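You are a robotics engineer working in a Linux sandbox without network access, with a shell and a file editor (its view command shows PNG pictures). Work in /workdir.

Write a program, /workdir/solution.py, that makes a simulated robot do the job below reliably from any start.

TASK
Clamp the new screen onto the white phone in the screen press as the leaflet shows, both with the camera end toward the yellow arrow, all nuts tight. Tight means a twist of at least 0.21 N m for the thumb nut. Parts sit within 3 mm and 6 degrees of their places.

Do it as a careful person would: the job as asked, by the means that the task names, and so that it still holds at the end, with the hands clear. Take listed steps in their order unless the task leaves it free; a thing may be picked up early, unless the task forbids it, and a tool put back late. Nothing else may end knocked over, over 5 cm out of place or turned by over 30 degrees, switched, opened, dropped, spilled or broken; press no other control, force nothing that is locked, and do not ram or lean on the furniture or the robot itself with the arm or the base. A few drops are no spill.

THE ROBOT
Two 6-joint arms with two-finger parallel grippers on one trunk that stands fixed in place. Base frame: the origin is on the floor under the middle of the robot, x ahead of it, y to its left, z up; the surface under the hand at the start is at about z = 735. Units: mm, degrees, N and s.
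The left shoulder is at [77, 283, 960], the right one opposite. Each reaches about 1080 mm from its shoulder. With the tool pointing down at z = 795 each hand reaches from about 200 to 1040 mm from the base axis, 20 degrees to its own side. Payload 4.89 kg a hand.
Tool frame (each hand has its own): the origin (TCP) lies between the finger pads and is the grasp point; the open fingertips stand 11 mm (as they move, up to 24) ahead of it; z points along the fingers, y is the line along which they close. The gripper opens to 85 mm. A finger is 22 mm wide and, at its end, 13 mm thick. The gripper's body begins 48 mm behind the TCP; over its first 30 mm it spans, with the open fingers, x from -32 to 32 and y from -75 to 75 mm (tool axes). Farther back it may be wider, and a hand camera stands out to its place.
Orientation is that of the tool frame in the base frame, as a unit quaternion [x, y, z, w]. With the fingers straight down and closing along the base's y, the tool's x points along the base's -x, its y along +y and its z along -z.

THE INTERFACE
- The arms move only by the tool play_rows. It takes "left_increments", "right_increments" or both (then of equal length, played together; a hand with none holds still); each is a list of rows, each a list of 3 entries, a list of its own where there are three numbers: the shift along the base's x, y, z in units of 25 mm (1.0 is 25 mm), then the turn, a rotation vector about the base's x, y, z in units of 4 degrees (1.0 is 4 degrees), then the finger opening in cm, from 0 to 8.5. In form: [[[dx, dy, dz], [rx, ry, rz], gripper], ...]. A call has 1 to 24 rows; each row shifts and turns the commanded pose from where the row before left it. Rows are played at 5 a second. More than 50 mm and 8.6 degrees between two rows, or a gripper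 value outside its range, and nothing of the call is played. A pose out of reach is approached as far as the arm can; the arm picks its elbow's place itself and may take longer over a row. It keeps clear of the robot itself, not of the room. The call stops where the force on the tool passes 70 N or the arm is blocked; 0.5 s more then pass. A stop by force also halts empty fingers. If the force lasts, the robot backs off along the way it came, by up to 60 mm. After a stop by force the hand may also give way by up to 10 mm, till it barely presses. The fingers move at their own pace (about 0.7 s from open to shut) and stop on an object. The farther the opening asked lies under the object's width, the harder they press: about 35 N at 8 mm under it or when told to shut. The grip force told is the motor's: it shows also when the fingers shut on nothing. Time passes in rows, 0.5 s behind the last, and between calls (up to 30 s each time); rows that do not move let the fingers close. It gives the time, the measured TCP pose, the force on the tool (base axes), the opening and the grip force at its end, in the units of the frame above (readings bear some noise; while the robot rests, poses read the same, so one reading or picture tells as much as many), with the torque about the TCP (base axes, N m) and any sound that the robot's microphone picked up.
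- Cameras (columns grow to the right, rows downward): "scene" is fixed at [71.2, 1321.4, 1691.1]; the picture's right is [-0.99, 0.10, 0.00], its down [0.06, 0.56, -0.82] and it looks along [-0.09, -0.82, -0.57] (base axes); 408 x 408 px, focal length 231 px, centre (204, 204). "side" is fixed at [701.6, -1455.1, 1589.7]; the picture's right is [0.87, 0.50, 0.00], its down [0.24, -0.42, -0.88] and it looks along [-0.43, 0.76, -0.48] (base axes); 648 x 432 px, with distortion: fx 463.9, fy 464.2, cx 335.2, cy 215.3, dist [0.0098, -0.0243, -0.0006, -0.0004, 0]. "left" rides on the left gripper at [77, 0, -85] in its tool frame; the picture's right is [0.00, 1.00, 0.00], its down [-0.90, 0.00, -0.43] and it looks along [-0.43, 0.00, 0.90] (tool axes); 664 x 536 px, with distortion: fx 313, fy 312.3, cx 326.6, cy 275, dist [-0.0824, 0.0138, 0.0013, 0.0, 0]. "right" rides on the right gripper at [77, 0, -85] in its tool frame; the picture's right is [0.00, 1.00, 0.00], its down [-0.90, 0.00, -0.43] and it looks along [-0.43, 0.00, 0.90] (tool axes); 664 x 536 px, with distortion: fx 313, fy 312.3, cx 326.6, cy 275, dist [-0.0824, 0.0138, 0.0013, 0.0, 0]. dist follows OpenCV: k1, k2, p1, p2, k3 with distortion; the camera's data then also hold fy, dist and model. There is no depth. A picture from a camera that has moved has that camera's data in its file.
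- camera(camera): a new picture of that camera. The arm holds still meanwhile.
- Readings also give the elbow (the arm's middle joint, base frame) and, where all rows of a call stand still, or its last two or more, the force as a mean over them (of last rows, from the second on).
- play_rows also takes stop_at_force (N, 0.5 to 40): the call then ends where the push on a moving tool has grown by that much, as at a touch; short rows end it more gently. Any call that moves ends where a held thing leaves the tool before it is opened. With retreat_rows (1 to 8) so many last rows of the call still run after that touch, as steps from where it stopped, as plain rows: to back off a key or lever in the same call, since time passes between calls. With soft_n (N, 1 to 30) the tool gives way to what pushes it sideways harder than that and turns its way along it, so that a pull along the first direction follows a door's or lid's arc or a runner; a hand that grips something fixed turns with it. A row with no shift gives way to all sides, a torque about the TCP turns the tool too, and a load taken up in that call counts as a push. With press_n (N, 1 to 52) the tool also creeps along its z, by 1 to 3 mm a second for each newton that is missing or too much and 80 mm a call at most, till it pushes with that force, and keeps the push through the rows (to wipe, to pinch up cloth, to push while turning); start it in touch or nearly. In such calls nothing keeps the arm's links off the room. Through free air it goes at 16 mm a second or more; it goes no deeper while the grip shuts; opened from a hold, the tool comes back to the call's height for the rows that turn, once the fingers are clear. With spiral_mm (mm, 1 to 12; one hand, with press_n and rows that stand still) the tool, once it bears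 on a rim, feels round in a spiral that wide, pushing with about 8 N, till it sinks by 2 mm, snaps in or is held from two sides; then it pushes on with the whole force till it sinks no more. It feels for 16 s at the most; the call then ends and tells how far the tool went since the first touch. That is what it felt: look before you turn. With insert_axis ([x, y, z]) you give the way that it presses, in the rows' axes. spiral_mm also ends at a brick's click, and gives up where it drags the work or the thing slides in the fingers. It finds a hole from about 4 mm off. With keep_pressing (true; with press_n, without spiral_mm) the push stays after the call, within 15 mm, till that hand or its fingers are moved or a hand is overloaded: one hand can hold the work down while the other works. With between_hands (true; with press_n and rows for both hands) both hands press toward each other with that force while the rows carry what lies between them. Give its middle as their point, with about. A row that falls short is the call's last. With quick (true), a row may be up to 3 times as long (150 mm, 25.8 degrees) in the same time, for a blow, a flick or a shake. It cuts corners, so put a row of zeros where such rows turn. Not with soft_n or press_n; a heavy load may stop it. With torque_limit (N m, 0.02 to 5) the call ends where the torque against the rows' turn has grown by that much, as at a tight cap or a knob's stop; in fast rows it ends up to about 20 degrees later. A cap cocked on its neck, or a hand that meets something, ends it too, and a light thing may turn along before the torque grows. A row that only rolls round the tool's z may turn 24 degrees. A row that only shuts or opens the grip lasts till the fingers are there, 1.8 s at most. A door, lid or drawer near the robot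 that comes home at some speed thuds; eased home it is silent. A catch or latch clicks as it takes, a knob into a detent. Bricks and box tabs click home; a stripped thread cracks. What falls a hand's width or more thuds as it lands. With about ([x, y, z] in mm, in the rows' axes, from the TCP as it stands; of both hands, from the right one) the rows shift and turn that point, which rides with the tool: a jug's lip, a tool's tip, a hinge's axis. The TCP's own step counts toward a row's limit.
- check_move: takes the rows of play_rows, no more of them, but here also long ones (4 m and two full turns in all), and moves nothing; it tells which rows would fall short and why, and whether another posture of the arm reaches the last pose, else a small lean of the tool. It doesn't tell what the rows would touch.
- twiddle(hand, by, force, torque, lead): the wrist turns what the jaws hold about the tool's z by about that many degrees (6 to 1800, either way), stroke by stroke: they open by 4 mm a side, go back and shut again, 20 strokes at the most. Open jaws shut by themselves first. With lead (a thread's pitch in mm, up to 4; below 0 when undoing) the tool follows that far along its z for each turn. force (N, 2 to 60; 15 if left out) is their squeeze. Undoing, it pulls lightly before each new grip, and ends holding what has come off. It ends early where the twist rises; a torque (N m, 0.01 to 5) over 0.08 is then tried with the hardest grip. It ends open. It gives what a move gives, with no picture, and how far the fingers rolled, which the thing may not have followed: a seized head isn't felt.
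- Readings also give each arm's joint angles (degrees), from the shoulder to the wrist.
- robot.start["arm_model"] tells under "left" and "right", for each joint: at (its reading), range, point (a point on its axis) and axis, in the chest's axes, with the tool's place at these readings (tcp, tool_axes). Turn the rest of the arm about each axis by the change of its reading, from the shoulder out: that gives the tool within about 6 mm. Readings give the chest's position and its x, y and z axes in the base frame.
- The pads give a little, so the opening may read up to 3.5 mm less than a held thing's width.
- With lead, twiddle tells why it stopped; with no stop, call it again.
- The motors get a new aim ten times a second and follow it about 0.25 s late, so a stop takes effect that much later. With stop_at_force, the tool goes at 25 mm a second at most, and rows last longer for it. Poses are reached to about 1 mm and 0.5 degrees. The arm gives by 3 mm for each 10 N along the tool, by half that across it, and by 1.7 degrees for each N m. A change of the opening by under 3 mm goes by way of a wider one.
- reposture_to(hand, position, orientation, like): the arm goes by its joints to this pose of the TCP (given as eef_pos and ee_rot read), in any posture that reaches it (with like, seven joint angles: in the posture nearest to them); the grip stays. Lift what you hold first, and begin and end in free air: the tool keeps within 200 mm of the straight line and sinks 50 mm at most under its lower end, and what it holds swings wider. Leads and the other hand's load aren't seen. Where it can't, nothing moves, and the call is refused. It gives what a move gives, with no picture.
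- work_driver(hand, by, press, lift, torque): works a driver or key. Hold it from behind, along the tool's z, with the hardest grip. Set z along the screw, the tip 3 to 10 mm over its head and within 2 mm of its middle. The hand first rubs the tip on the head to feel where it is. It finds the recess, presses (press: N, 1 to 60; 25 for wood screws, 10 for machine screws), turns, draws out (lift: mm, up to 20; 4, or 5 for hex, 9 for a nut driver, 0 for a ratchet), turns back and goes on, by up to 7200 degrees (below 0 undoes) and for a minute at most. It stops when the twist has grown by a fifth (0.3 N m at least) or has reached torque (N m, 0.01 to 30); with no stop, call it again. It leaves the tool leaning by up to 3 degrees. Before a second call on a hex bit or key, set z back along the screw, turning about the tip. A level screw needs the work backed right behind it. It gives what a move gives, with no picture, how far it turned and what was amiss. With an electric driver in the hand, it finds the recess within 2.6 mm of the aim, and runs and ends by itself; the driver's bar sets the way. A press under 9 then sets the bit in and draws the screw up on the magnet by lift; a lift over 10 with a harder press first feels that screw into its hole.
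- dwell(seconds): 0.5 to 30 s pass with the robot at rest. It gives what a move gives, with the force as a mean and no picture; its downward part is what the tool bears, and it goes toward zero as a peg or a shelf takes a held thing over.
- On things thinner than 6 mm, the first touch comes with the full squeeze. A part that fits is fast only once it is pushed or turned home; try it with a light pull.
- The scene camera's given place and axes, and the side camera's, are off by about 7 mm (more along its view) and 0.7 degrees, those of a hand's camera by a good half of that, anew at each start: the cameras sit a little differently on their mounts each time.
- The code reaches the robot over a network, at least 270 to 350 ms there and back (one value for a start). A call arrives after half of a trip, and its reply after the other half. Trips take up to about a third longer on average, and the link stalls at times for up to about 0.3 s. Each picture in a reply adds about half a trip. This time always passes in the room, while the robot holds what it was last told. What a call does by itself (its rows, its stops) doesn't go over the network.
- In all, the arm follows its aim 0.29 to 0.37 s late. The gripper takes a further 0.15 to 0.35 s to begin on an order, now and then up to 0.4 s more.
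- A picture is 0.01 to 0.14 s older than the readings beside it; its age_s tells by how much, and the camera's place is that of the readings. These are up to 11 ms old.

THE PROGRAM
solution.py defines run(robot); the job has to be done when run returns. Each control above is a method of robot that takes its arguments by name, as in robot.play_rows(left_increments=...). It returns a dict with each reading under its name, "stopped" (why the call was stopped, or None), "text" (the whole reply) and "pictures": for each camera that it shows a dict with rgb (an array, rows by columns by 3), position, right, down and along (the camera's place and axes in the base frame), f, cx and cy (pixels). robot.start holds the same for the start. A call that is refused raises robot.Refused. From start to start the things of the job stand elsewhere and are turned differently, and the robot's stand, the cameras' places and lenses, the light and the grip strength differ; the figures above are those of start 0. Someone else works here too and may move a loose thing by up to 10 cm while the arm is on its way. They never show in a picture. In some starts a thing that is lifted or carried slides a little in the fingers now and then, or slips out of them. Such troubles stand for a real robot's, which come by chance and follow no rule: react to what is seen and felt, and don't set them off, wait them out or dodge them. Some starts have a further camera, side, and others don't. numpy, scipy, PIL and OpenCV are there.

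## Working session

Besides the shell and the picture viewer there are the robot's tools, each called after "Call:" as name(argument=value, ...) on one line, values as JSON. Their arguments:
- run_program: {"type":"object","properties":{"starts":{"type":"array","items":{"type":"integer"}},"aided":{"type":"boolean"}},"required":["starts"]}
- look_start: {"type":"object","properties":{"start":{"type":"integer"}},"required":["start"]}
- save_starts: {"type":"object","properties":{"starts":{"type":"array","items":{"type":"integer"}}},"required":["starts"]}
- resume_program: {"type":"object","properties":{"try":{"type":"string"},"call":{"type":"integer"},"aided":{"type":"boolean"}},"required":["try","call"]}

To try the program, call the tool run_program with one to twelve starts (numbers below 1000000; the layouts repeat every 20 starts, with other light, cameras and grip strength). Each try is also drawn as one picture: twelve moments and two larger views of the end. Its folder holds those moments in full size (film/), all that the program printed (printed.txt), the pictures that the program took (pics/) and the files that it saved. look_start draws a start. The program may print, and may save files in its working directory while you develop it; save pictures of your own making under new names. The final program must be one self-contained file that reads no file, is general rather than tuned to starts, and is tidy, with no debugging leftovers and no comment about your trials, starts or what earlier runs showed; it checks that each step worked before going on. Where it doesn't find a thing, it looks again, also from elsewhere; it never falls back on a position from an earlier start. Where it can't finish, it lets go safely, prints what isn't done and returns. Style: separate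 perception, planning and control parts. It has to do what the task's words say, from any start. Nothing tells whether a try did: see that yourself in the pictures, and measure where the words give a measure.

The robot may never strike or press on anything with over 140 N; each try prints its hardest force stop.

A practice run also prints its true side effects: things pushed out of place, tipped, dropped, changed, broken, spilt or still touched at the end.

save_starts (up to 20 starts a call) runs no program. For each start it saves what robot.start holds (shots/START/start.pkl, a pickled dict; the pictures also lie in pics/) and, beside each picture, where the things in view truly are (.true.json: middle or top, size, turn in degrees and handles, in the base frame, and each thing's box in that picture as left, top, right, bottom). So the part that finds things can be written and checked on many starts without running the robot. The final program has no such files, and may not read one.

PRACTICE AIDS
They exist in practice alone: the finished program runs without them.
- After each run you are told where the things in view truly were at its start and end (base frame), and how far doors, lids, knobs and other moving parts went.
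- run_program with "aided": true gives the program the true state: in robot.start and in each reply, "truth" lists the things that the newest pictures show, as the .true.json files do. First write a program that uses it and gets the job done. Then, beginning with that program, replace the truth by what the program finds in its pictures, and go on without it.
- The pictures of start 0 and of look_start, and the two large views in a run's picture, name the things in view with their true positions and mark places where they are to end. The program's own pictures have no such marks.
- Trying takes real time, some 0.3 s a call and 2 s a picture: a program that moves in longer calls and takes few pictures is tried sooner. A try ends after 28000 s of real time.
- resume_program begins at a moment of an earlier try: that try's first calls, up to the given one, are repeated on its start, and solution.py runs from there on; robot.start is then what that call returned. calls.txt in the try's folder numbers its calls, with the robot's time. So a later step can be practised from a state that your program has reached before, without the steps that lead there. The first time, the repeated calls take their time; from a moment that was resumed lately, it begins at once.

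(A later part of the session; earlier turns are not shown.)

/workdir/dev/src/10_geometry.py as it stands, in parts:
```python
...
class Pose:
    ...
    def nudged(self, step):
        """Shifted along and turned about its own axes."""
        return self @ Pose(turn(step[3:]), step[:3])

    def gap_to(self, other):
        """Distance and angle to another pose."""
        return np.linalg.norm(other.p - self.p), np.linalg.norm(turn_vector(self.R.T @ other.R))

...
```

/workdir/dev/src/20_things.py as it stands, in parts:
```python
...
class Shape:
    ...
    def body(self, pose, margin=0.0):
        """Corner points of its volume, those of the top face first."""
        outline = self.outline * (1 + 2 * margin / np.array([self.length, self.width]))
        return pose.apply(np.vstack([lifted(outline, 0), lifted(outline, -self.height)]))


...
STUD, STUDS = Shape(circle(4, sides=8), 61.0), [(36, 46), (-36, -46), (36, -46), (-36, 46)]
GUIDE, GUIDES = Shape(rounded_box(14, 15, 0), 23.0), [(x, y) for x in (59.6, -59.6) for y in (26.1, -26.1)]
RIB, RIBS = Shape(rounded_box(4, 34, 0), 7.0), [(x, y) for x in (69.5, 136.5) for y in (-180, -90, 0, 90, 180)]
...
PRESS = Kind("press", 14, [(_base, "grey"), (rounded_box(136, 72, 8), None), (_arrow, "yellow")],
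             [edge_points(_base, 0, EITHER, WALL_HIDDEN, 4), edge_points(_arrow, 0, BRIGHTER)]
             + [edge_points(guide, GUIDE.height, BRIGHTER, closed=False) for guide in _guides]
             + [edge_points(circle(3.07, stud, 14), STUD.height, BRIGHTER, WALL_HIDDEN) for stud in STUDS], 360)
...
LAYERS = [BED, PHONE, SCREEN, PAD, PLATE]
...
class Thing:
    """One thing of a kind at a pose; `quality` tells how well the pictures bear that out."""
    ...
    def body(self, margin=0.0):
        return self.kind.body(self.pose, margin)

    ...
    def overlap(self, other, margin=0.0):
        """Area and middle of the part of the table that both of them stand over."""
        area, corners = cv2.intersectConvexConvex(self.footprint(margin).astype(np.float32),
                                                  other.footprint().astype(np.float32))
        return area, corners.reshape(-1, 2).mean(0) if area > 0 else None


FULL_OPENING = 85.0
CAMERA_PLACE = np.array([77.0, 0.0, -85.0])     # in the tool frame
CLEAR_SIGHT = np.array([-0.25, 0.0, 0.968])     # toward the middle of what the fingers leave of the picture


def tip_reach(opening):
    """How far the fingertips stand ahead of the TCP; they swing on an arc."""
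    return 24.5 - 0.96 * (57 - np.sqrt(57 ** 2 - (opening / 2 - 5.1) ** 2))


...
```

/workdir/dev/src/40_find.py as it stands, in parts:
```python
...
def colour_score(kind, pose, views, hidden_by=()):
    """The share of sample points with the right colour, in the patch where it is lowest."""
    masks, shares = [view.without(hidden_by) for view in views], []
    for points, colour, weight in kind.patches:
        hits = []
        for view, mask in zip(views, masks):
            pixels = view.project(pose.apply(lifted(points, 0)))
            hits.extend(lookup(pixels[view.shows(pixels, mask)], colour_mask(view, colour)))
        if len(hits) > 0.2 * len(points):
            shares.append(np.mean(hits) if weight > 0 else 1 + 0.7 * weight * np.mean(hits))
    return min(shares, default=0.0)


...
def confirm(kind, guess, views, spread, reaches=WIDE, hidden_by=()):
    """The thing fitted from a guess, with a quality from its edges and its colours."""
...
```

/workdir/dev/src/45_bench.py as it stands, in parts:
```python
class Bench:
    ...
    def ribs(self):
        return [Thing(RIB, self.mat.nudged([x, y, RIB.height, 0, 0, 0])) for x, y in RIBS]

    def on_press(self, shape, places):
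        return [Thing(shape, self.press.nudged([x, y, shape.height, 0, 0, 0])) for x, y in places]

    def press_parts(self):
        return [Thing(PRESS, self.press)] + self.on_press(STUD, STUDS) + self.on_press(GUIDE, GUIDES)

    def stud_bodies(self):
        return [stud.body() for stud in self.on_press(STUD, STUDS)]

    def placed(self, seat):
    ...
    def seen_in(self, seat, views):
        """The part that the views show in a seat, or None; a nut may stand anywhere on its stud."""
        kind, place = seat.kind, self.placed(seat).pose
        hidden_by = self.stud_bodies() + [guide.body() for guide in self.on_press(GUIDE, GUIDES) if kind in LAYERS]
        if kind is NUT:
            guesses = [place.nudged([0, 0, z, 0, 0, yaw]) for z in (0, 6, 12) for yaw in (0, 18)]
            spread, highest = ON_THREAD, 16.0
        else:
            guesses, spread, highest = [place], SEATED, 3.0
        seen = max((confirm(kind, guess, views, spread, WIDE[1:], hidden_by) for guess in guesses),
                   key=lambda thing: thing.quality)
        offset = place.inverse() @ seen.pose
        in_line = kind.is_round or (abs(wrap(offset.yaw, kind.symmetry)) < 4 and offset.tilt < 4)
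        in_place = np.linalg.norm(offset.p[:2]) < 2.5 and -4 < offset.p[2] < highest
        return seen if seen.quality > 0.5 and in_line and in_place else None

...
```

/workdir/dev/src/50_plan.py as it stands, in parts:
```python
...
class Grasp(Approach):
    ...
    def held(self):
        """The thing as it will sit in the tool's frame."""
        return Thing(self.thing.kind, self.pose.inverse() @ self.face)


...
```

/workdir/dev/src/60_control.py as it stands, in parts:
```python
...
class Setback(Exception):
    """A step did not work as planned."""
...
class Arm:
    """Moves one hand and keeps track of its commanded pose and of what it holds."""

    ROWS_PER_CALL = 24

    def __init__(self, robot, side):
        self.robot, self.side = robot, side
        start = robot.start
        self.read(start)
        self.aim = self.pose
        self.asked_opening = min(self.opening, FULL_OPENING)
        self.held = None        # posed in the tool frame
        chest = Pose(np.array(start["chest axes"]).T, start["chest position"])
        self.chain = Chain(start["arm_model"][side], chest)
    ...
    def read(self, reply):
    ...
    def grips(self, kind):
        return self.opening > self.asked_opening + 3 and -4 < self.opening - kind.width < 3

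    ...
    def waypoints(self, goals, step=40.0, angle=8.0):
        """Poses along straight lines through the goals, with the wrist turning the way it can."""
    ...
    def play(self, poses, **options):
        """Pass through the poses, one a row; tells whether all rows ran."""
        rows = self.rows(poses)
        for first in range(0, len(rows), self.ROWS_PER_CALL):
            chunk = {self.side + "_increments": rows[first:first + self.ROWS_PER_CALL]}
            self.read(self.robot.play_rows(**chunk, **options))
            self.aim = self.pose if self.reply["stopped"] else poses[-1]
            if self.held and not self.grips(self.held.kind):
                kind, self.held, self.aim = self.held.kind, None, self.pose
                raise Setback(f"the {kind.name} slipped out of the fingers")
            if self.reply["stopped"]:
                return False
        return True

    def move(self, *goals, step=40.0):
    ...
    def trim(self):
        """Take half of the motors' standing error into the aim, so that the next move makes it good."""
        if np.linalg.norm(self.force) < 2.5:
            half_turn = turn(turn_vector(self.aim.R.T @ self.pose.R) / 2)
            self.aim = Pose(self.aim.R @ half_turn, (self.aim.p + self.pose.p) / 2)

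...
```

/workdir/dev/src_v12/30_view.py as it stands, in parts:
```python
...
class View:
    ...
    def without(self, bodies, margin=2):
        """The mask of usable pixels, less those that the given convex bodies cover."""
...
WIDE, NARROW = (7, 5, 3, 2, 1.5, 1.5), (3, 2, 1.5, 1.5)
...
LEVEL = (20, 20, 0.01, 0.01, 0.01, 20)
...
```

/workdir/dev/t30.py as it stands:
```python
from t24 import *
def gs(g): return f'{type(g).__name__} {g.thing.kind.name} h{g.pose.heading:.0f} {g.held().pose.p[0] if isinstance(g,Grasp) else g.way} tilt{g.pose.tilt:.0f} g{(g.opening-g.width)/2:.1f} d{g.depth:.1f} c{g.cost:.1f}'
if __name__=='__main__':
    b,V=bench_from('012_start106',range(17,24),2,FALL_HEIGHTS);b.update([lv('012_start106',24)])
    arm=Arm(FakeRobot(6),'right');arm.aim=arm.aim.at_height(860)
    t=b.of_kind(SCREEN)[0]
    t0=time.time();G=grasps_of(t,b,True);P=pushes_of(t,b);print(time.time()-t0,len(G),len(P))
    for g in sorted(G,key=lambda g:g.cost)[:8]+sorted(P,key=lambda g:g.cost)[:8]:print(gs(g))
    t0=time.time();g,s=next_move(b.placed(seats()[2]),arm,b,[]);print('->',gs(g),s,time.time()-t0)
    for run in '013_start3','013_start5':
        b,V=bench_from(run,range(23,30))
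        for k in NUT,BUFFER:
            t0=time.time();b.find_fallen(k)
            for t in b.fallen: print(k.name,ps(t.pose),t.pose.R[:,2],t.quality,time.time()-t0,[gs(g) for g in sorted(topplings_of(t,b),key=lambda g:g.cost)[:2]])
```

```bash
cd /workdir/dev; cat src/70_job.py
```

```text
# =============================================================================
# Control: looking, handling and the job itself
# =============================================================================

TABLE_HEIGHT = 735.0        # a first guess; the press's measured height replaces it
HIGH = 1070.0               # a height of the TCP that clears all on the table
FALL_HEIGHTS = (28.0, 42.0, 56.0, 70.0)


def locate_mat(robot, arms):
    """The mat's rough pose from the first pictures; if they do not show it, the hands look around."""
    pictures = robot.start["pictures"]
    views = [View(pictures["scene"])] + [arm.view_of(pictures[arm.side]) for arm in arms]
    for arm, heading in itertools.product(arms, (0, 60, -60, 0)):
        mat = find_mat(views, TABLE_HEIGHT + MAT.height)
        if mat:
            return mat
        arm.move(Pose(downward(heading), arm.aim.p))
        views.append(arm.look())
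    raise Setback("the mat with the press is not to be seen")


def park(arm):
    """Take an arm up and out to its own side."""
    raised = Pose(downward(0), (max(arm.aim.p[0], 450), arm.aim.p[1], max(arm.aim.p[2], 890)))
    arm.move(raised, raised.at_height(HIGH), Pose(raised.R, (450, 560 * np.sign(arm.chain.points[0, 1]), HIGH)))


class Scout:
    """Takes the hand's camera around and keeps the bench up to date."""

    def __init__(self, arm, bench):
        self.arm, self.bench, self.rounds = arm, bench, 0

    def look_from(self, choices):
        """A view from the first reachable pose of each list."""
        arm, views = self.arm, []
        for poses in choices:
            pose = next((pose for pose in poses if arm.reaches(pose) and arm.can_follow(*arm.way_to(pose))), None)
            if pose:
                arm.move(*arm.way_to(pose))
                views.append(arm.look())
        return views

    def survey(self, heights=()):
        """Look the whole mat over, and the press from three sides."""
        bench, mount = self.bench, self.arm.mount
        self.arm.asked_opening = FULL_OPENING
        for _ in range(4):
            views = self.look_from(survey_viewpoints(bench.mat, self.rounds))
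            self.rounds += 1
            if not bench.find_press(views):
                bench.lay_mat(find_mat(views, bench.level) or bench.mat)
                continue
            views += self.look_from(press_viewpoints(bench.press))
            if bench.measure_press(views) if mount.calibrated else bench.calibrate(mount, views):
                bench.measure_mat(views)
                bench.loose, bench.fallen = [thing for thing in bench.loose if thing.quality > 0.8], []
                bench.update(views, heights)
                return
        raise Setback("the press is not to be seen")

    def glance(self):
        """Bring what the camera sees from here up to date."""
        view, bench = self.arm.look(), self.bench
        if share_in_sight(Thing(PRESS, bench.press), view) > 0.7 and not bench.measure_press([view]):
            raise Setback("the press is not where it was")
        bench.update([view])

    def check_seat(self, seat):
        """Look down on a seat; gives the part in it."""
        view = self.arm.look()
        part = self.bench.placed(seat).body(0.5)
        seen = self.bench.measure_press([view], [part]) and self.bench.seen_in(seat, [view])
        if not seen:
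            raise Setback(f"the {seat.kind.name} is not seen in its place")
        return seen


class Handler:
    """What the hand does with the parts."""

    def __init__(self, arm, bench):
        self.arm, self.bench = arm, bench

    def hover(self, plan):
        self.arm.asked_opening = max(plan.opening, 30.0)
        self.arm.move(*self.arm.way_to(plan.hover))

    def rise(self):
        """Straight up, slowly at first, until the hand clears the press."""
        arm, height = self.arm, self.bench.level + HOVER_HEIGHT
        if arm.aim.p[2] < height + 20:
            steps = [arm.aim.raised(6), arm.aim.raised(12), arm.aim.raised(24)]
            arm.move(*steps, arm.aim.at_height(max(height, arm.aim.p[2] + 45)))

    def reach_down(self, plan):
        """Put the fingers down beside the thing; where they cannot go deep, feel for what it lies on."""
        arm, name, shallow = self.arm, plan.thing.kind.name, plan.depth < 3.6
        if arm.asked_opening != plan.opening:
            arm.grip(plan.opening)
        arm.move(plan.standoff.at_height(arm.aim.p[2]))
        if arm.feel(plan.standoff, 5, step=4):
            raise Setback(f"the hand met something on its way down to the {name}")
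        arm.settle(plan.standoff, 0.7)
        if arm.feel(plan.at_depth(plan.depth + shallow * (plan.swing + 1.5)), 4):
            if plan.depth_at(arm.pose) - plan.swing < min(0.4 * plan.depth, plan.depth - 2):
                raise Setback(f"the fingers did not get down beside the {name}")
            bite = 1.0 if shallow and plan.swing else -0.2
            arm.move(arm.pose.shifted((bite - plan.swing) * plan.top.R[:, 2]))
        elif abs(plan.depth_at(arm.pose) - plan.depth) > 0.8:
            arm.move(plan.pose)

    def pick(self, grasp):
        arm, kind = self.arm, grasp.thing.kind
        self.bench.failures.append((grasp.thing, grasp.pose))      # until it has worked
        self.reach_down(grasp)
        arm.grip(kind.width - 9)
        if not arm.grips(kind):
            arm.grip(grasp.opening)
            raise Setback(f"the fingers did not close on the {kind.name}")
        arm.held = grasp.held()
        arm.held.pose.p = (arm.pose.inverse() @ grasp.face).p * [1, 0, 1]
        if all(arm.feel(grasp.pose.raised(10), 12, step=4) for _ in range(2)):
            arm.held = None
            arm.grip(grasp.opening)
            raise Setback(f"the {kind.name} does not come up")
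        self.bench.loose.remove(grasp.thing)
        self.bench.failures.pop()

    def shove(self, push):
        """Push a thing along the mat, or over; it stops at whatever resists."""
        arm, thing = self.arm, push.thing
        self.bench.failures.append((thing, push.pose))      # counts for as long as the thing lies there
        self.reach_down(push)
        start = arm.aim
        arm.feel(start.shifted(push.way), 12, step=4)
        thing.pose, self.bench.fallen = thing.pose.shifted(0.9 * (arm.aim.p - start.p)), []
        arm.move(arm.aim.shifted(-3 * push.way / np.linalg.norm(push.way)))
        self.rise()
        arm.grip(FULL_OPENING)

    def carry(self, goals, rise, terrain):
        """Take the held thing to at least `rise` above the best of the tool poses; gives that pose."""
        arm = self.arm
        for goal in sorted(goals, key=arm.effort):
            above = goal.raised(rise)
            if arm.reaches(goal) and arm.reaches(above):
                hang = max(pose.p[2] - arm.held.kind.body(pose @ arm.held.pose)[:, 2].min() for pose in (arm.aim, goal))
                hang = max(hang, tip_reach(arm.opening)) + 0.05 * arm.held.kind.length      # a long part may droop
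                path = carrying_path(arm.waypoints([above], 35), hang, terrain)
                if arm.can_follow(*path[::4], goal):
                    arm.move(*path)
                    return goal
        return None

    def release(self):
        arm = self.arm
        width, arm.held = arm.held.kind.width, None
        arm.grip(width + 9)
        self.rise()

    def lay_down(self, height):
        """Lower the held thing onto whatever is below it, expected with the TCP at `height`, and let go."""
        arm = self.arm
        if not arm.feel(arm.aim.at_height(height + 12), 4, step=4):
            arm.feel(arm.aim.at_height(height - 4), 4)
        self.bench.loose.append(Thing(arm.held.kind, arm.load().pose, MIN_QUALITY))
        self.release()

    def set_aside(self, origin, rise=18.0):
        """Lay the held thing down on a free spot of the mat, away from `origin`."""
        held, terrain = self.arm.held, Terrain(self.bench)
        for spot in free_spots(held.kind, origin, terrain):
            places = [Thing(held.kind, spot), Thing(held.kind, spot.nudged(HALF_TURN))]
            goals = [goal for place in places for goal in tool_poses_for(held, place)]
            goal = self.carry([goal for goal in goals if terrain.clears_hand(goal, held.kind)], rise, terrain)
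            if goal:
                return self.lay_down(goal.p[2])
        raise Setback(f"there is no room to lay the {held.kind.name} down")

    def measure_load(self, view):
        """The held part as a view shows it."""
        kind, expected = self.arm.held.kind, self.arm.load().pose
        spread = (4, 1, 1, 1, 2, 3) if kind.is_round else (5, 1.5, 4, 4, 5, 2)
        seen = fit_pose(kind, expected, [view], spread, WIDE[1:])
        if seen.quality < 0.7:
            seen = max(seen, fit_pose(kind, expected, [view], LOOSE, (16, 11) + WIDE), key=lambda thing: thing.quality)
        return seen

    def aim_at(self, seat):
        """Measure the held part and the press in one picture; gives the tool pose that seats the part."""
        arm, bench, kind = self.arm, self.bench, seat.kind
        view = arm.look()
        seen = self.measure_load(view)
        if seen.quality < 0.55:
            raise Setback(f"the {kind.name} is not seen in the fingers")
        arm.held = Thing(kind, arm.pose.inverse() @ seen.pose)
        if not bench.measure_press([view], [seen.body(1)]):
            raise Setback("the press is not where it was")
        goal = min(tool_poses_for(arm.held, bench.placed(seat)), key=lambda pose: pose.gap_to(arm.pose)[1])
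        if goal.tilt < 2:
            goal = Pose(downward(goal.heading), goal.p)
            goal = goal.shifted(bench.placed(seat).pose.p - goal.apply(laid_flat(arm.held).p))
        if not Terrain(bench).clears_hand(goal, kind):
            raise Setback(f"the {kind.name} sits too far askew in the fingers")
        return goal

    def catches_on_guides(self, height):
        """Lower a layer by `height` to between the guides; tells whether one of them tipped it in the fingers."""
        arm = self.arm
        arm.feel(arm.aim.raised(-height), 10)
        seen = self.measure_load(arm.look())
        return abs(turn_vector(arm.load().pose.R.T @ seen.pose.R)[1]) > 2.5

    def push_home(self, goal, enough):
        """Lower the held part until at most `enough` is left, or as far as it goes; gives what is left."""
        arm = self.arm
        for _ in range(4):
            before = arm.pose.p[2]
            arm.feel(arm.aim.at_height(goal.p[2] - 2.5), 10)
            left = arm.pose.p[2] - goal.p[2]
            if left < enough or before - arm.pose.p[2] < 1:
                break
        return left

    def insert(self, seat):
        """Bring the held part into its seat, a nut onto its thread; the fingers keep hold of it."""
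        arm, bench, kind = self.arm, self.bench, seat.kind
        bottom = seat.pose.p[2] - kind.height
        entry = (GUIDE.height if kind in LAYERS else STUD.height) - bottom + 2
        if not self.carry(tool_poses_for(arm.held, bench.placed(seat)), STUD.height - bottom + 7, Terrain(bench)):
            raise Setback(f"the arm cannot bring the {kind.name} to its place")
        goal = self.aim_at(seat)
        for attempt in range(4):
            if kind in LAYERS or attempt or goal.tilt > 2 or np.linalg.norm((goal.p - arm.pose.p)[:2]) > 4:
                arm.move(goal.at_height(max(arm.aim.p[2], goal.p[2] + entry + 2)), goal.raised(entry + 2), step=15)
                goal = self.aim_at(seat)
            arm.settle(goal.raised(entry))
            if not (kind is SCREEN and self.catches_on_guides(entry - 6)):
                fingertips = goal.apply([(x, 0, tip_reach(kind.width)) for x in (-11, 11)])[:, 2].min()
                home = THREAD_ENTRY if kind is NUT else max(0.0, bench.press.p[2] + bottom - fingertips)
                left = self.push_home(goal, home + 1.5)
                if attempt and left > max(home + 2.5, entry - 6):
                    arm.feel_for_hole()
                    left = self.push_home(goal, home + 1.5)
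                if left < home + 2.5:
                    return
            arm.move(arm.aim.at_height(goal.p[2] + entry + 2), step=6)
        raise Setback(f"the {kind.name} does not go into its place")

    def screw(self, depth, torque):
        """Turn the nut between the fingers down by `depth`, or until it resists with the torque,
        and rise from it. Gives the angle turned and the twist that was reached."""
        wanted, turned, twists = 360 * depth / THREAD_PITCH, 0.0, [0.0]
        while wanted - turned > 20 and max(twists) < torque and np.count_nonzero(twists) < 3:
            rolled, twist = self.arm.twiddle(min(wanted - turned, 1800), torque)
            turned += rolled
            twists.append(twist)
        self.rise()
        return turned, max(twists)


class Job:
    """The leaflet's steps in their order, each checked and, if need be, tried again."""

    ATTEMPTS = 8
    SNUG, ENOUGH, TIGHT = 0.08, 0.23, 0.3       # N m
    STAYED_PUT = 45.0       # the fingers may roll that far on a nut that is tight already

    def __init__(self, robot, arm, bench):
        self.robot, self.arm, self.bench = robot, arm, bench
        self.scout, self.hand = Scout(arm, bench), Handler(arm, bench)
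        self.seats = seats()

    def run(self):
        for seat in self.seats:
            self.persist(self.fit_nut if seat.kind is NUT else self.fit_part, seat)
        self.tighten_nuts()

    def left_undone(self):
        empty = [seat for seat in self.seats if seat not in self.bench.mounted]
        return [f"fit the {seat.kind.name}" for seat in empty] + ["tighten the nuts"]

    def persist(self, step, seat):
        """Do a step; after a setback, take stock and begin it anew."""
        for attempt in range(self.ATTEMPTS):
            try:
                if attempt:
                    self.take_stock(seat)
                return step(seat)
            except (Setback, self.robot.Refused) as setback:
                print(f"Setback with the {seat.kind.name}: {setback}")
        raise Setback(f"no success with the {seat.kind.name} in {self.ATTEMPTS} attempts")

    def get_clear(self):
        """Empty the hand and take it up from the bench."""
        arm = self.arm
        if arm.squeeze > 8 and not arm.held:
            arm.grip(min(arm.opening + 9, FULL_OPENING))
        self.hand.rise()
        if arm.held:
            self.hand.set_aside(self.bench.press, rise=CLUTTER_HEIGHT)

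    def take_stock(self, seat):
        """Get clear and look everything over; the part may have dropped into its seat, or anywhere."""
        bench = self.bench
        self.get_clear()
        self.scout.survey(FALL_HEIGHTS)
        if seat not in bench.mounted and bench.seen_in(seat, bench.views):
            bench.mount(seat)

    def fetch(self, seat):
        """Take the part for a seat in hand, first moving whatever is in its way."""
        bench, moved, surveyed, looked = self.bench, [], False, False
        for _ in range(24):
            if not bench.of_kind(seat.kind) and not surveyed:
                self.scout.survey()
                surveyed = True
                if seat.kind.is_round and not bench.of_kind(seat.kind):
                    bench.find_fallen(seat.kind)
            plan, leads_to_seat = next_move(bench.placed(seat), self.arm, bench, moved)
            if plan is None:
                break
            if not (looked and self.arm.is_near(plan.hover)):
                self.hand.hover(plan)
            elif isinstance(plan, Push):
                self.hand.shove(plan)
                moved, surveyed = moved + [plan.thing.kind], False
            else:
                self.hand.pick(plan)
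                if leads_to_seat:
                    return
                self.hand.set_aside(plan.thing.pose)
                moved, surveyed = moved + [plan.thing.kind], False
            self.scout.glance()
            looked = True
        raise Setback("it is not to be found within reach")

    def fit_part(self, seat):
        if seat not in self.bench.mounted:
            self.fetch(seat)
            self.hand.insert(seat)
            self.hand.release()
            self.scout.check_seat(seat)
            self.bench.mount(seat)

    def fit_nut(self, seat):
        """Run a nut down until it nearly bears; any farther, it would lever up the bar's other end."""
        if seat not in self.bench.mounted:
            self.fetch(seat)
            self.hand.insert(seat)
            self.hand.screw(THREAD_ENTRY - 0.4, self.SNUG)
        else:
            self.hand.hover(self.grasp_on(self.bench.placed(seat)))
        for _ in range(3):
            nut = self.scout.check_seat(seat)
            self.bench.mount(seat)
            height = nut.pose.p[2] - self.bench.placed(seat).pose.p[2]
            if height < 2.2:
                return
            self.turn_nut(nut, min(height, THREAD_ENTRY) - 1, self.SNUG)
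        raise Setback("it does not run down its thread")

    def grasp_on(self, nut):
        grasps = grasps_of(Thing(NUT, nut.pose.levelled()), self.bench)
        grasp, _ = cheapest([(0, grasp, None) for grasp in grasps], self.arm)
        if grasp is None:
            raise Setback("the fingers have no room beside it")
        return grasp

    def turn_nut(self, nut, depth, torque):
        self.hand.reach_down(self.grasp_on(nut))
        return self.hand.screw(depth, torque)

    def tighten(self, seat):
        """Turn a mounted nut tight; gives the angle that took."""
        self.hand.hover(self.grasp_on(self.bench.placed(seat)))
        turned, twist = self.turn_nut(self.scout.check_seat(seat), 4.0, self.TIGHT)
        if twist < self.ENOUGH:
            raise Setback(f"it does not draw tight, but turns at {twist:.2f} N m")
        return turned

    def tighten_nuts(self):
        """Go round crosswise until no nut gives any more, since each one eases its neighbours."""
        nuts = [seat for seat in self.seats if seat.kind is NUT]
        for _ in range(5):
            if max([self.persist(self.tighten, seat) for seat in nuts]) < self.STAYED_PUT:
                return
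        raise Setback("the nuts keep giving")

    def withdraw(self):
        """Leave the bench with empty hands."""
        try:
            self.get_clear()
        except Setback:
            if self.arm.held:
                self.hand.lay_down(self.bench.level + 10)
        park(self.arm)


def run(robot):
    job = None
    try:
        arms = [Arm(robot, "right"), Arm(robot, "left")]
        bench = Bench(locate_mat(robot, arms))
        working, idle = arms[::-1] if bench.mat.p[1] > 0 else arms
        job = Job(robot, working, bench)
        park(idle)
        job.run()
        print("The screen is clamped onto the phone and all four nuts are tight.")
    except (Setback, robot.Refused) as setback:
        print(f"Stopped: {setback}. Not done: {', '.join(job.left_undone()) if job else 'the whole job'}.")
    try:
        if job:
            job.withdraw()
    except (Setback, robot.Refused) as setback:
        print(f"The hand could not be drawn back: {setback}.")
```

```bash
cd /workdir/dev; cat t33.py; cat t24.py; cat dbg.py; cat show.py; cat devlib.py; cat resume.py
```

```text
from t30 import *
for run,n in ('015_start3',28),('015_start7',26),('015_start12',17),('015_start12',28),('015_start12',38):
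    v=lv(run,n);p=v.press
    out=[]
    for pts,c,w in PRESS.patches:
        px=v.project(p.apply(lifted(pts,0)));s=v.shows(px);out.append((c,w,round(s.mean(),2),round(lookup(px[s],colour_mask(v,c)).mean(),2) if s.any() else None))
    print(run,n,round(share_in_sight(Thing(PRESS,p),v),2),out)
from show import *
class FakeRobot:
    def __init__(s,n): s.start=pickle.load(open(f'/workdir/shots/{n%20}/start.pkl','rb'))
    def check_move(s,**k): return {}
def bench_from(run,ns,mounted=0,heights=()):
    V=[lv(run,n) for n in ns]
    b=Bench(find_mat(V[:4],737));b.press=V[-1].press;b.mounted=seats()[:mounted]
    b.measure_press(V);b.measure_mat(V);b.update(V,heights);return b,V
def things(b):
    for t in b.loose: print('  ',t.kind.name,ps(t.pose),f'q{t.quality:.2f}')
def gs(g): return f'{g.thing.kind.name} h{g.pose.heading:.0f} o{g.held().pose.p[0]:.0f} tilt{g.pose.tilt:.0f} r{g.held().pose.tilt:.0f} g{(g.opening-g.thing.kind.width)/2:.1f} d{g.depth:.1f} c{g.cost:.1f}'
if __name__=='__main__':
    b,V=bench_from('012_start111',range(16,23),2)
    v=lv('012_start111',23);b.update([v]);things(b)
    for t in b.loose:
        if t.kind in (PAD,SCREEN):
            print(t.kind.name,[c.kind.name for c in b.covers(t)])
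            for g in sorted(grasps_of(t,b),key=lambda g:g.cost)[:6]:print(gs(g))
    print([t.kind.name for t in obstacles_to(SCREEN,b)])

import pickle,time,traceback,re
np.set_printoptions(precision=2,suppress=True,linewidth=170)
_log=open('log.txt','w');_n=[0];_calls=[0];_J=[None]
def ps(p): return f"({p.p[0]:.1f},{p.p[1]:.1f},{p.p[2]:.1f}) y{p.yaw:.1f} t{p.tilt:.1f}"
def log(*a): print(*a,file=_log,flush=True)
def _extra(a): return [l for l in a.reply['text'].split('\n') if not l.startswith(('left','right','chest','clock','stopped'))] or ''
def st(a,tag): log(f"  [{tag}] #{_calls[0]} t={a.reply['clock']} {ps(a.pose)} F{a.force} w={a.opening} g={a.reply[a.side+'_gripper_force']}", (a.reply['stopped'] or '')[:60 if 'changed by' in (a.reply['stopped'] or '') else 300], _extra(a))
class _R:
    def __init__(s,r): s._r=r;s.start=r.start;s.Refused=r.Refused
    def __getattr__(s,k):
        f=getattr(s._r,k)
        def g(**kw):
            _calls[0]+=1;o=f(**kw)
            if k=='camera':
                _n[0]+=1;a=_J[0].arm;b=_J[0].bench
                pickle.dump({**a.reply,**o,'mount':a.mount.values,'press':(b.press.R,b.press.p) if b and b.press else None,'held':(a.held.kind.name,a.held.pose.R,a.held.pose.p) if a.held else None},open(f'v{_n[0]:03d}.pkl','wb'))
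            if k!='check_move' and k!='camera' and any('sound' in x or 'hear' in x for x in o): log('    SOUND',_calls[0],[(x,o[x]) for x in o if 'sound' in x or 'hear' in x])
            if k=='check_move' and any('fall short' in x for x in o): log('    check_move:',o['text'][:110].replace('\n',' '))
            return o
        return g
def _wrap(cls,name,after=None,before=None):
    f=getattr(cls,name)
    def g(s,*a,**k):
        if before: before(s,*a,**k)
        r=f(s,*a,**k)
        if after: after(s,r,*a,**k)
        return r
    setattr(cls,name,g)
def _things(b): return '; '.join(f'{t.kind.name[:6]} {ps(t.pose)} q{t.quality:.2f}' for t in b.loose)
_wrap(Job,'__init__',lambda s,r,*a:_J.__setitem__(0,s))
_wrap(Job,'persist',before=lambda s,step,seat:log(f'== {step.__name__} {seat.kind.name} #{_calls[0]} t={s.arm.reply["clock"]}'))
_wrap(Job,'take_stock',before=lambda s,seat:st(s.arm,'TAKE STOCK'))
_wrap(Scout,'survey',lambda s,r,*a:log(f'  survey {s.arm.side} pic{_n[0]} press {ps(s.bench.press)} mount {s.arm.mount.values-s.arm.mount.nominal} unexpl {int(s.bench.unexplained.sum()*2.25)}\n     ',_things(s.bench)))
_wrap(Scout,'check_seat',lambda s,r,seat:log(f'  seat pic{_n[0]} q{r.quality:.2f} {ps(s.bench.placed(seat).pose.inverse()@r.pose)}'))
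_wrap(Handler,'hover',lambda s,r,g:log(f'  hover pic{_n[0]+1} {g.thing.kind.name} {ps(g.thing.pose)} h{g.pose.heading:.0f} tilt{g.pose.tilt:.0f} {type(g).__name__} c{g.cost:.1f}'))
_wrap(Handler,'reach_down',lambda s,r,g:st(s.arm,f'down dz={(g.pose.inverse()@s.arm.pose).p}'),lambda s,g:log(f'  {type(g).__name__} {g.thing.kind.name} {ps(g.thing.pose)} q{g.thing.quality:.2f} h{g.pose.heading:.0f} {g.held().pose.p if isinstance(g,Grasp) else g.way} tilt{g.pose.tilt:.0f} open{g.opening:.0f} depth{g.depth:.1f} cost{g.cost:.1f}'))
_wrap(Handler,'pick',lambda s,r,g:st(s.arm,'picked'))
_wrap(Handler,'set_aside',lambda s,r,o,**k:log('  set aside',ps(s.bench.loose[-1].pose)))
_h=[None]
_wrap(Handler,'aim_at',lambda s,r,seat:log(f'  aim pic{_n[0]} held {s.arm.held.pose.p} d{(_h[0].inverse()@s.arm.held.pose).p}{turn_vector((_h[0].inverse()@s.arm.held.pose).R)} q{_q[-2:]} dpress {s.bench.press.p-_h[1].p}'),lambda s,seat:_h.__setitem__(slice(None),[s.arm.held.pose,s.bench.press]))
_wrap(Handler,'push_home',lambda s,r,g,e:st(s.arm,f'pushed {s.arm.pose.p-g.p}'))
_wrap(Arm,'feel',lambda s,r,g,f,**k:r and st(s,f'  touch{f} left {s.pose.p[2]-g.p[2]:.1f}'))
_wrap(Arm,'feel_for_hole',lambda s,r:st(s,'spiral'))
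_wrap(Arm,'twiddle',lambda s,r,by,k:st(s,f'twiddle {by:.0f} {k} T{s.reply[s.side+"_torque"]}'))
_wrap(Arm,'settle',lambda s,r,g,*a:(_calls[0]-_c0[0]>3 or np.linalg.norm(s.pose.p-g.p)>1) and log(f'    settle n={_calls[0]-_c0[0]} {s.pose.p-g.p}'),lambda s,g,*a:_c0.__setitem__(0,_calls[0]));_c0=[0]
_wrap(Arm,'trim',before=lambda s:s.aim.gap_to(s.pose)[0]>3.5 and log(f'    off #{_calls[0]} {s.pose.p-s.aim.p} F{s.force}'))
_wrap(Handler,'shove',lambda s,r,g:st(s.arm,'shoved'))
_wrap(Handler,'catches_on_guides',lambda s,r,h:st(s.arm,f'guides pic{_n[0]} caught={r} q{_q[-2:]} {turn_vector(s.arm.load().pose.R.T@_L[0].pose.R)}'));_L=[None]
_wrap(Handler,'measure_load',lambda s,r,v:_L.__setitem__(0,r))
_wrap(Bench,'find_fallen',lambda s,r,k:log('  fallen',[f'{ps(t.pose)} q{t.quality:.2f}' for t in s.fallen]))
_wrap(Scout,'glance',lambda s,r:log(f'    glance pic{_n[0]} n={len(s.bench.loose)}'))
_q=[];_fp=fit_pose
def fit_pose(*a,**k):
    r=_fp(*a,**k);_q.append(round(float(r.quality),2));del _q[:-4];return r
_si=Setback.__init__
def _sinit(s,m): _si(s,m);log(f'!! SETBACK #{_calls[0]} pic{_n[0]} q{_q}',m)
Setback.__init__=_sinit
_run=run
def run(robot):
    try:_run(_R(robot))
    except Exception: log(traceback.format_exc());raise
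    log('END',_calls[0],_n[0],_J[0].arm.reply['clock'])
from devlib import *
KINDS={k.name:k for k in PARTS}
def lv(run,n):
    m={};v=loadv(f'/workdir/runs/{run}/v{n:03d}.pkl',m);v.mount.values=v.o['mount'];v.press=Pose(*v.o['press']) if v.o.get('press') else None
    h=v.o.get('held');v.held=Thing(KINDS[h[0]],v.tool@Pose(h[1],h[2])) if h else None
    return v
if __name__=='__main__':
    ims=[]
    for a in sys.argv[1:]:
        r,ns=a.split(':');r=glob.glob(f'/workdir/runs/{r.replace("_","_start")}')[0].split('/')[-1]
        for n in ns.split(','):
            im=draw(lv(r,int(n)),mask=False);cv2.putText(im,f'{r} {n}',(5,525),0,.7,(0,255,255),2);ims.append(im)
    im=grid(ims,min(3,len(ims)));k=min(1,1400/im.shape[1]);cv2.imwrite('/tmp/a.png',cv2.resize(im,None,fx=k,fy=k,interpolation=cv2.INTER_AREA))
import glob,pickle,json,sys,time
for _f in sorted(glob.glob('/workdir/dev/src/[1-9]*.py')): exec(compile(open(_f).read(),_f,'exec'))
np.set_printoptions(precision=2,suppress=True,linewidth=170)
def loadv(f,mounts):
    o=pickle.load(open(f,'rb'));h=list(o['pictures'])[0];p=o['pictures'][h]
    tool=Pose(Rotation.from_quat(o[h+'_ee_rot']).as_matrix(),o[h+'_eef_pos'])
    if h not in mounts: mounts[h]=Mount(p,tool)
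    v=View(p,tool,o[h+'_grip_width'],mounts[h]);v.o=o;v.name=f.split('/')[-1];return v
def ps(p): return f"({p.p[0]:.1f},{p.p[1]:.1f},{p.p[2]:.1f}) yaw {p.yaw:.1f} tilt {p.tilt:.1f}"
def draw(v,items=(),k=1,crop=None,mask=True):
    im=np.clip(v.image[:,:,::-1],0,255).astype(np.uint8).copy()
    im=cv2.resize(im,None,fx=k,fy=k,interpolation=cv2.INTER_CUBIC)
    if mask:
        cs,_=cv2.findContours(cv2.resize(v.free,None,fx=k,fy=k,interpolation=cv2.INTER_NEAREST),cv2.RETR_LIST,cv2.CHAIN_APPROX_NONE);cv2.drawContours(im,cs,-1,(255,0,255),1)
    for kind,pose in items:
        for a in v.project(pose.apply(kind.edges[:,:3])): cv2.circle(im,tuple(np.round((a+.5)*k-.5).astype(int)),1,(0,255,0),-1)
    if crop: im=im[int(crop[1]*k):int(crop[3]*k),int(crop[0]*k):int(crop[2]*k)]
    return im
def grid(L,n):
    L=list(L)
    while len(L)%n:L.append(np.zeros_like(L[0]))
    return np.vstack([np.hstack(L[i:i+n]) for i in range(0,len(L),n)])
NAMES={'screen press base':PRESS,'red rubber bed':BED,'white phone body':PHONE,'new screen':SCREEN,'yellow rubber pad':PAD,'pressure plate':PLATE,'cross bar':BAR,'rubber buffer':BUFFER,'thumb nut':NUT}
def truth_pose(t):
    k=NAMES[t['name']];c=t['centre']
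    return k,Pose.level(c[0],c[1],751 if k is PRESS else c[2]+k.height/2,t['yaw']+90)
def loadrun(d,cal=True):
    m={};V=[loadv(f,m) for f in sorted(glob.glob(d+'/v*.pkl'))];T=[]
    for v in V:
        for t in v.o['truth']:
            if t['name'] in NAMES and not any(u['name']==t['name'] and np.linalg.norm(np.subtract(u['centre'],t['centre']))<5 for u in T):T.append(t)
    T=[truth_pose(t) for t in T];press=[p for k,p in T if k is PRESS][0]
    if cal:press=fit_pose(PRESS,press,V[4:7],(20,20,10,.01,.01,10),(14,10)+WIDE,mount=V[0].mount).pose
    return V,T,press
RUNS=sorted(glob.glob('/workdir/runs/00[89]_*'))

_MODEL={'left': {'at': [8.4, 8.91, 0.0, 93.32, 102.25, 89.98, 8.43], 'range': [[-170.0, 170.0], [-95.0, 112.0], [0.0, 0.0], [2.0, 164.0], [-66.0, 273.0], [-170.0, 170.0], [-175.0, 175.0]], 'point': [[60.0, 420.0, 0.0], [39.8, 283.5, 0.0], [39.8, 283.5, 0.0], [124.1, 403.5, 419.9], [503.1, 347.5, 336.8], [484.6, 221.9, 336.8], [583.5, 207.2, 236.8]], 'axis': [[0.0, 0.0, -1.0], [0.1461, 0.9893, 0.0], [0.0, 0.0, 0.0], [0.1461, 0.9893, 0.0], [-0.1461, -0.9893, 0.0], [0.9893, -0.1461, 0.0003], [-0.0002, 0.0003, 1.0]], 'slides': [False, False, False, False, False, False, False], 'tcp': [583.6, 207.2, 94.8], 'tool_axes': [[-1.0, -0.0006, -0.0002], [-0.0006, 1.0, -0.0003], [0.0002, -0.0003, -1.0]]}, 'right': {'at': [-3.97, 6.69, 0.0, 104.1, 110.8, 90.01, -3.99], 'range': [[-170.0, 170.0], [-95.0, 112.0], [0.0, 0.0], [2.0, 164.0], [-66.0, 273.0], [-170.0, 170.0], [-175.0, 175.0]], 'point': [[60.0, -420.0, 0.0], [69.6, -282.3, 0.0], [69.6, -282.3, 0.0], [109.9, -416.4, 422.1], [475.5, -441.8, 282.9], [484.3, -315.1, 282.9], [584.0, -322.1, 182.9]], 'axis': [[0.0, 0.0, 1.0], [0.0692, 0.9976, 0.0], [0.0, 0.0, 0.0], [0.0692, 0.9976, 0.0], [-0.0692, -0.9976, 0.0], [-0.9976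, 0.0692, -0.0001], [0.0001, -0.0001, -1.0]], 'slides': [False, False, False, False, False, False, False], 'tcp': [584.1, -322.1, 40.9], 'tool_axes': [[-1.0, -0.0004, -0.0001], [-0.0004, 1.0, -0.0001], [0.0001, -0.0001, -1.0]]}}
_run2=run
def run(robot):
    s=robot.start
    if 'scene' not in s.get('pictures',{}) or 'arm_model' not in s:
        s=dict(s);s.update(robot.dwell(seconds=0.5));s['pictures']={}
        for c in ('scene','left','right'): s['pictures'].update(robot.camera(camera=c)['pictures'])
        s.setdefault('arm_model',_MODEL)
        class W:
            start=s;Refused=robot.Refused
            def __getattr__(self,k): return getattr(robot,k)
        return _run2(W())
    _run2(robot)
```

```bash
cd /workdir/dev; python - <<'E'
import re
def sub(f,a,b,n=1):
    s=open(f).read();assert s.count(a)>=1,(f,a);s=s.replace(a,b);open(f,'w').write(s)
sub('src/20_things.py','''        return area, corners.reshape(-1, 2).mean(0) if area > 0 else None

''','''        return area, corners.reshape(-1, 2).mean(0) if area > 0 else None


def standing_on(pose, shape, places):
    """Things of one shape that stand at places given in a frame: ribs on the mat, studs and guides on the press."""
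    return [Thing(shape, pose.nudged([x, y, shape.height, 0, 0, 0])) for x, y in places]


def uprights(press):
    return standing_on(press, STUD, STUDS) + standing_on(press, GUIDE, GUIDES)

''')
sub('src/45_bench.py','''        return [Thing(RIB, self.mat.nudged([x, y, RIB.height, 0, 0, 0])) for x, y in RIBS]

    def on_press(self, shape, places):
        return [Thing(shape, self.press.nudged([x, y, shape.height, 0, 0, 0])) for x, y in places]

    def press_parts(self):
        return [Thing(PRESS, self.press)] + self.on_press(STUD, STUDS) + self.on_press(GUIDE, GUIDES)

    def stud_bodies(self):
        return [stud.body() for stud in self.on_press(STUD, STUDS)]
''','''        return standing_on(self.mat, RIB, RIBS)

    def press_parts(self):
        return [Thing(PRESS, self.press)] + uprights(self.press)

    def stud_bodies(self):
        return [stud.body() for stud in standing_on(self.press, STUD, STUDS)]
''')
sub('src/45_bench.py','''        hidden_by = self.stud_bodies() + [guide.body() for guide in self.on_press(GUIDE, GUIDES) if kind in LAYERS]
''','''        hidden_by = [part.body() for part in uprights(self.press)] if kind in LAYERS else self.stud_bodies()
''')
sub('src/40_find.py','''    masks, shares = [view.without(hidden_by) for view in views], []
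''','''    if kind is PRESS:
        hidden_by = [*hidden_by, *(part.body(1) for part in uprights(pose))]
    masks, shares = [view.without(hidden_by) for view in views], []
''')
sub('src/60_control.py','''            self.aim = self.pose if self.reply["stopped"] else poses[-1]
            if self.held and not self.grips(self.held.kind):
                kind, self.held, self.aim = self.held.kind, None, self.pose
                raise Setback(f"the {kind.name} slipped out of the fingers")
            if self.reply["stopped"]:
                return False
        return True
''','''            reason = self.reply["stopped"] or ""
            self.aim = self.pose if reason else poses[-1]
            if self.held and (LOAD_LOST in reason or not self.grips(self.held.kind)):
                kind, self.held, self.aim = self.held.kind, None, self.pose
                raise Setback(f"the {kind.name} slipped out of the fingers")
            if LOAD_LOST in reason:
                return self.play([self.aim] + poses[-1:], **options)
            if reason:
                return False
        return True
''')
E
grep -n "left the tool" -r /workdir/runs/*/log.txt | head; grep -n -B6 -A6 "left the tool" /workdir/runs/015_start7/log.txt | cut -c1-260
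```

```text
/workdir/runs/007_start23/log.txt:164:  [over] t=367.0 (420.1,60.9,844.8) yaw 176.8 tilt 0.3 F[-0.1  1.1 -0.1] T[ 0.05 -0.01 -0.01] w=17.4 g=0.0 stopped in row 10 (right hand): the held thing left the tool; the comm 
/workdir/runs/007_start33/log.txt:11:  [over] t=36.1 (431.6,39.5,850.1) yaw -169.0 tilt 3.3 F[-0.9 -0.4 -0.5] T[ 0.08 -0.07  0.01] w=48.6 g=0.1 stopped in row 8 (right hand): the held thing left the tool; the comma 
/workdir/runs/010_start64/log.txt:27:  [TAKE STOCK] #74 t=126.1 (349.9,125.9,768.1) y-177.9 t0.8 F[0.4 0.1 2.5] w=45.3 g=2.1 stopped in row 3 (right hand): the held thing left the tool; the commanded pose is now the measured one 
/workdir/runs/010_start78/log.txt:119:  [TAKE STOCK] #303 t=733.7 (291.2,9.9,843.3) y116.7 t0.1 F[ 0.6  0.  -0.3] w=15.3 g=0.1 stopped in row 3 (left hand): the held thing left the tool; the commanded pose is now the measured one 
/workdir/runs/010_start78/log.txt:128:  [TAKE STOCK] #340 t=799.9 (291.5,5.3,843.3) y148.3 t0.2 F[ 0.2  0.6 -0.7] w=17.2 g=0.0 stopped in row 1 (left hand): the held thing left the tool; the commanded pose is now the measured one 
/workdir/runs/010_start78/log.txt:136:  [TAKE STOCK] #377 t=872.1 (299.4,-28.4,846.6) y114.0 t0.2 F[-0.6 -0.2 -0.1] w=17.1 g=0.1 stopped in row 10 (left hand): the held thing left the tool; the commanded pose is now the measured one ['heard: thud']
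/workdir/runs/012_start103/log.txt:75:  [TAKE STOCK] #179 t=335.8 (370.6,112.8,851.9) y149.6 t0.4 F[ 0.3  0.4 -0.1] w=11.1 g=0.0 stopped in row 8 (left hand): the held thing left the tool; the commanded pose is now the measured one 
/workdir/runs/012_start106/log.txt:32:  [TAKE STOCK] #75 t=145.8 (345.7,19.9,846.9) y-161.7 t0.6 F[ 0.5  0.5 -0.7] w=46.9 g=0.0 stopped in row 7 (right hand): the held thing left the tool; the commanded pose is now the measured one 
/workdir/runs/012_start109/log.txt:59:  [TAKE STOCK] #136 t=254.7 (414.2,10.3,848.8) y179.5 t0.4 F[-0.4  0.2 -0.5] w=48.8 g=0.1 stopped in row 10 (left hand): the held thing left the tool; the commanded pose is now the measured one 
/workdir/runs/012_start110/log.txt:40:!! SETBACK #123 pic25 q[0.98, 0.99, 0.87, 0.95] the left arm was stopped: stopped in row 3 (left hand): the held thing left the tool; the commanded pose is now the measured one
62-    if not self.play(poses + poses[-1:]):
63-           ~~~~~~~~~^^^^^^^^^^^^^^^^^^^^
64-  File "solution.py", line 1397, in play
65-    raise Setback(f"the {kind.name} slipped out of the fingers")
66-<run_path>.Setback: the thumb nut slipped out of the fingers
67-
68:!! SETBACK #120 pic27 q[0.46, 0.31, 0.42, 0.36] the left arm was stopped: stopped in row 1 (left hand): the held thing left the tool; the commanded pose is now the measured one
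69-END 123 27 277.8
```

```bash
cd /workdir/runs; sed -n 40,70p 015_start7/log.txt | cut -c1-260; tail -12 015_start7/calls.txt | cut -c1-300; sed -n 34,44p 012_start110/log.txt | cut -c1-260
```

```text
    r=f(s,*a,**k)
  File "solution.py", line 1532, in glance
    raise Setback("the press is not where it was")
<run_path>.Setback: the press is not where it was

  hover pic27 thumb nut (415.9,-140.6,750.9) y169.4 t0.9 h-11 tilt15 Grasp c2.3
    glance pic27 n=14
  Grasp thumb nut (416.1,-140.7,750.9) y169.3 t0.9 q1.00 h-11 [ 4.66  0.   11.47] tilt15 open38 depth12.9 cost2.3
  [down dz=[ 0.25  0.21 -0.5 ]] #116 t=261.4 (417.3,-140.7,763.6) y169.2 t15.0 F[0.5 0.1 0.2] w=38.9 g=0.0  
  [picked] #118 t=265.0 (417.7,-139.7,773.3) y169.3 t14.7 F[-0.6  0.3 -1.2] w=27.3 g=36.3  
!! SETBACK #119 pic27 q[0.46, 0.31, 0.42, 0.36] the thumb nut slipped out of the fingers
fail Traceback (most recent call last):
  File "solution.py", line 1978, in _jobrun
    lay_on_side(job,kind,heading);t=topple(job,kind,wrong)
    ~~~~~~~~~~~^^^^^^^^^^^^^^^^^^
  File "solution.py", line 1956, in lay_on_side
    job.hand.pick(g);job.hand.rise();T=Terrain(b);best=None
                     ~~~~~~~~~~~~~^^
  File "solution.py", line 1560, in rise
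    arm.move(*steps, arm.aim.at_height(max(height, arm.aim.p[2] + 45)))
    ~~~~~~~~^^^^^^^^^^^^^^^^^^^^^^^^^^^^^^^^^^^^^^^^^^^^^^^^^^^^^^^^^^^
  File "solution.py", line 1406, in move
    if not self.play(poses + poses[-1:]):
           ~~~~~~~~~^^^^^^^^^^^^^^^^^^^^
  File "solution.py", line 1397, in play
    raise Setback(f"the {kind.name} slipped out of the fingers")
<run_path>.Setback: the thumb nut slipped out of the fingers

!! SETBACK #120 pic27 q[0.46, 0.31, 0.42, 0.36] the left arm was stopped: stopped in row 1 (left hand): the held thing left the tool; the commanded pose is now the measured one
END 123 27 277.8
112 249.9 s play_rows
113 250.2 s camera
114 253.4 s play_rows
115 258.4 s play_rows
116 261.4 s play_rows
117 263.4 s play_rows
118 265.0 s play_rows
119 267.3 s play_rows
120 268.3 s play_rows
121 270.3 s play_rows
122 276.1 s play_rows
123 277.8 s play_rows
  hover pic25 screen (603.7,2.2,747.7) y-0.4 t0.6 h-0
    glance pic25 n=13
  grasp screen (604.6,0.1,747.7) y0.0 t0.7 q0.99 h0 held[ 0.    0.   15.96] tilt0 open70 depth3.5 cost0.0
  [down dz=[-0.83  0.11 -0.78]] #121 t=237.0 (605.4,0.2,764.4) y-179.8 t0.0 F[0.1 0.5 0.3] w=70.1 g=0.0  
!! SETBACK #122 pic25 q[0.98, 0.99, 0.87, 0.95] the fingers did not close on the screen
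  [TAKE STOCK] #122 t=239.1 (605.5,-0.6,766.4) y-179.8 t0.1 F[-1.8 -0.3  5.6] w=48.7 g=1.8  
!! SETBACK #123 pic25 q[0.98, 0.99, 0.87, 0.95] the left arm was stopped: stopped in row 3 (left hand): the held thing left the tool; the commanded pose is now the measured one
  [TAKE STOCK] #123 t=240.5 (605.6,-0.3,770.8) y-179.8 t0.1 F[0.9 0.1 0.9] w=52.1 g=0.1 stopped in row 3 (left hand): the held thing left the tool; the commanded pose is now the measured one 
  survey left pic32 press (412.2,-7.8,750.9) y0.8 t0.0 mount [ 1.18  0.79  9.43  0.53 -0.1  -0.06] unexpl 0
      yellow (507.4,106.1,742.0) y-60.1 t0.1 q0.99; screen (604.9,4.0,745.7) y0.1 t0.4 q0.97; thumb  (397.8,-129.8,750.9) y7.7 t1.9 q0.96; thumb  (483.6,-190.7,750.9) y12.9 t1.7 q0.95; cross  (636.8,215.6,744.9) y138.0 t1.8 q0.93; cross  (423.7,218.5,744.9) y4
  hover pic33 screen (604.9,4.0,745.7) y0.1 t0.4 h0
```

```bash
cd /workdir/dev; python - <<'E'
def sub(f,a,b,n=1):
    s=open(f).read();assert s.count(a)>=1,(f,a);s=s.replace(a,b);open(f,'w').write(s)
sub('src/60_control.py','''            if self.held and (LOAD_LOST in reason or not self.grips(self.held.kind)):''','''            if self.held and (self.LOAD_LOST in reason or not self.grips(self.held.kind)):''')
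sub('src/60_control.py','''            if LOAD_LOST in reason:
                return self.play([self.aim] + poses[-1:], **options)
''','')
sub('src/60_control.py','''    ROWS_PER_CALL = 24
''','''    ROWS_PER_CALL = 24
    LOAD_LOST = "left the tool"
''')
sub('src/60_control.py','''            if not self.play(poses + poses[-1:]):
                raise Setback(f"the {self.side} arm was stopped: {self.reply['stopped']}")
            distance, angle = self.aim.gap_to(self.pose)
            if distance < 10 and angle < 4:
                return self.trim()
            poses = [self.aim] * 3
''','''            if self.play(poses + poses[-1:]):
                distance, angle = self.aim.gap_to(self.pose)
                if distance < 10 and angle < 4:
                    return self.trim()
                poses = [self.aim] * 3
            elif self.LOAD_LOST in self.reply["stopped"]:       # late word of a slip; the hand is free
                poses = self.waypoints(goals, step)
            else:
                raise Setback(f"the {self.side} arm was stopped: {self.reply['stopped']}")
''')
E
cat > t34.py <<'E'
from t30 import *
for run,n in ('015_start3',28),('015_start7',26),('015_start7',27),('015_start12',17),('015_start12',28),('015_start12',38):
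    v=lv(run,n);p=v.press
    t=confirm(PRESS,p,[v],LEVEL,NARROW)
    print(run,n,round(t.quality,2),round(colour_score(PRESS,p,[v]),2))
E
python t34.py; grep -n "not seen in its place" ../runs/01[24]*/log.txt
```

```text
015_start3 28 0.79 0.94
015_start7 26 0.82 0.94
015_start7 27 0.81 0.94
015_start12 17 0.82 0.95
015_start12 28 0.84 0.94
015_start12 38 0.88 1.0
../runs/012_start103/log.txt:105:!! SETBACK #276 pic53 q[0.81, 0.96, 1.0, 0.45] the buffer is not seen in its place
../runs/012_start103/log.txt:119:!! SETBACK #324 pic64 q[0.72, 0.89, 0.91, 0.6] the buffer is not seen in its place
../runs/012_start103/log.txt:140:!! SETBACK #385 pic77 q[0.7, 1.0, 1.0, 0.37] the buffer is not seen in its place
../runs/014_start3/log.txt:91:!! SETBACK #208 pic40 q[0.75, 0.9, 0.95, 0.85] the buffer is not seen in its place
```

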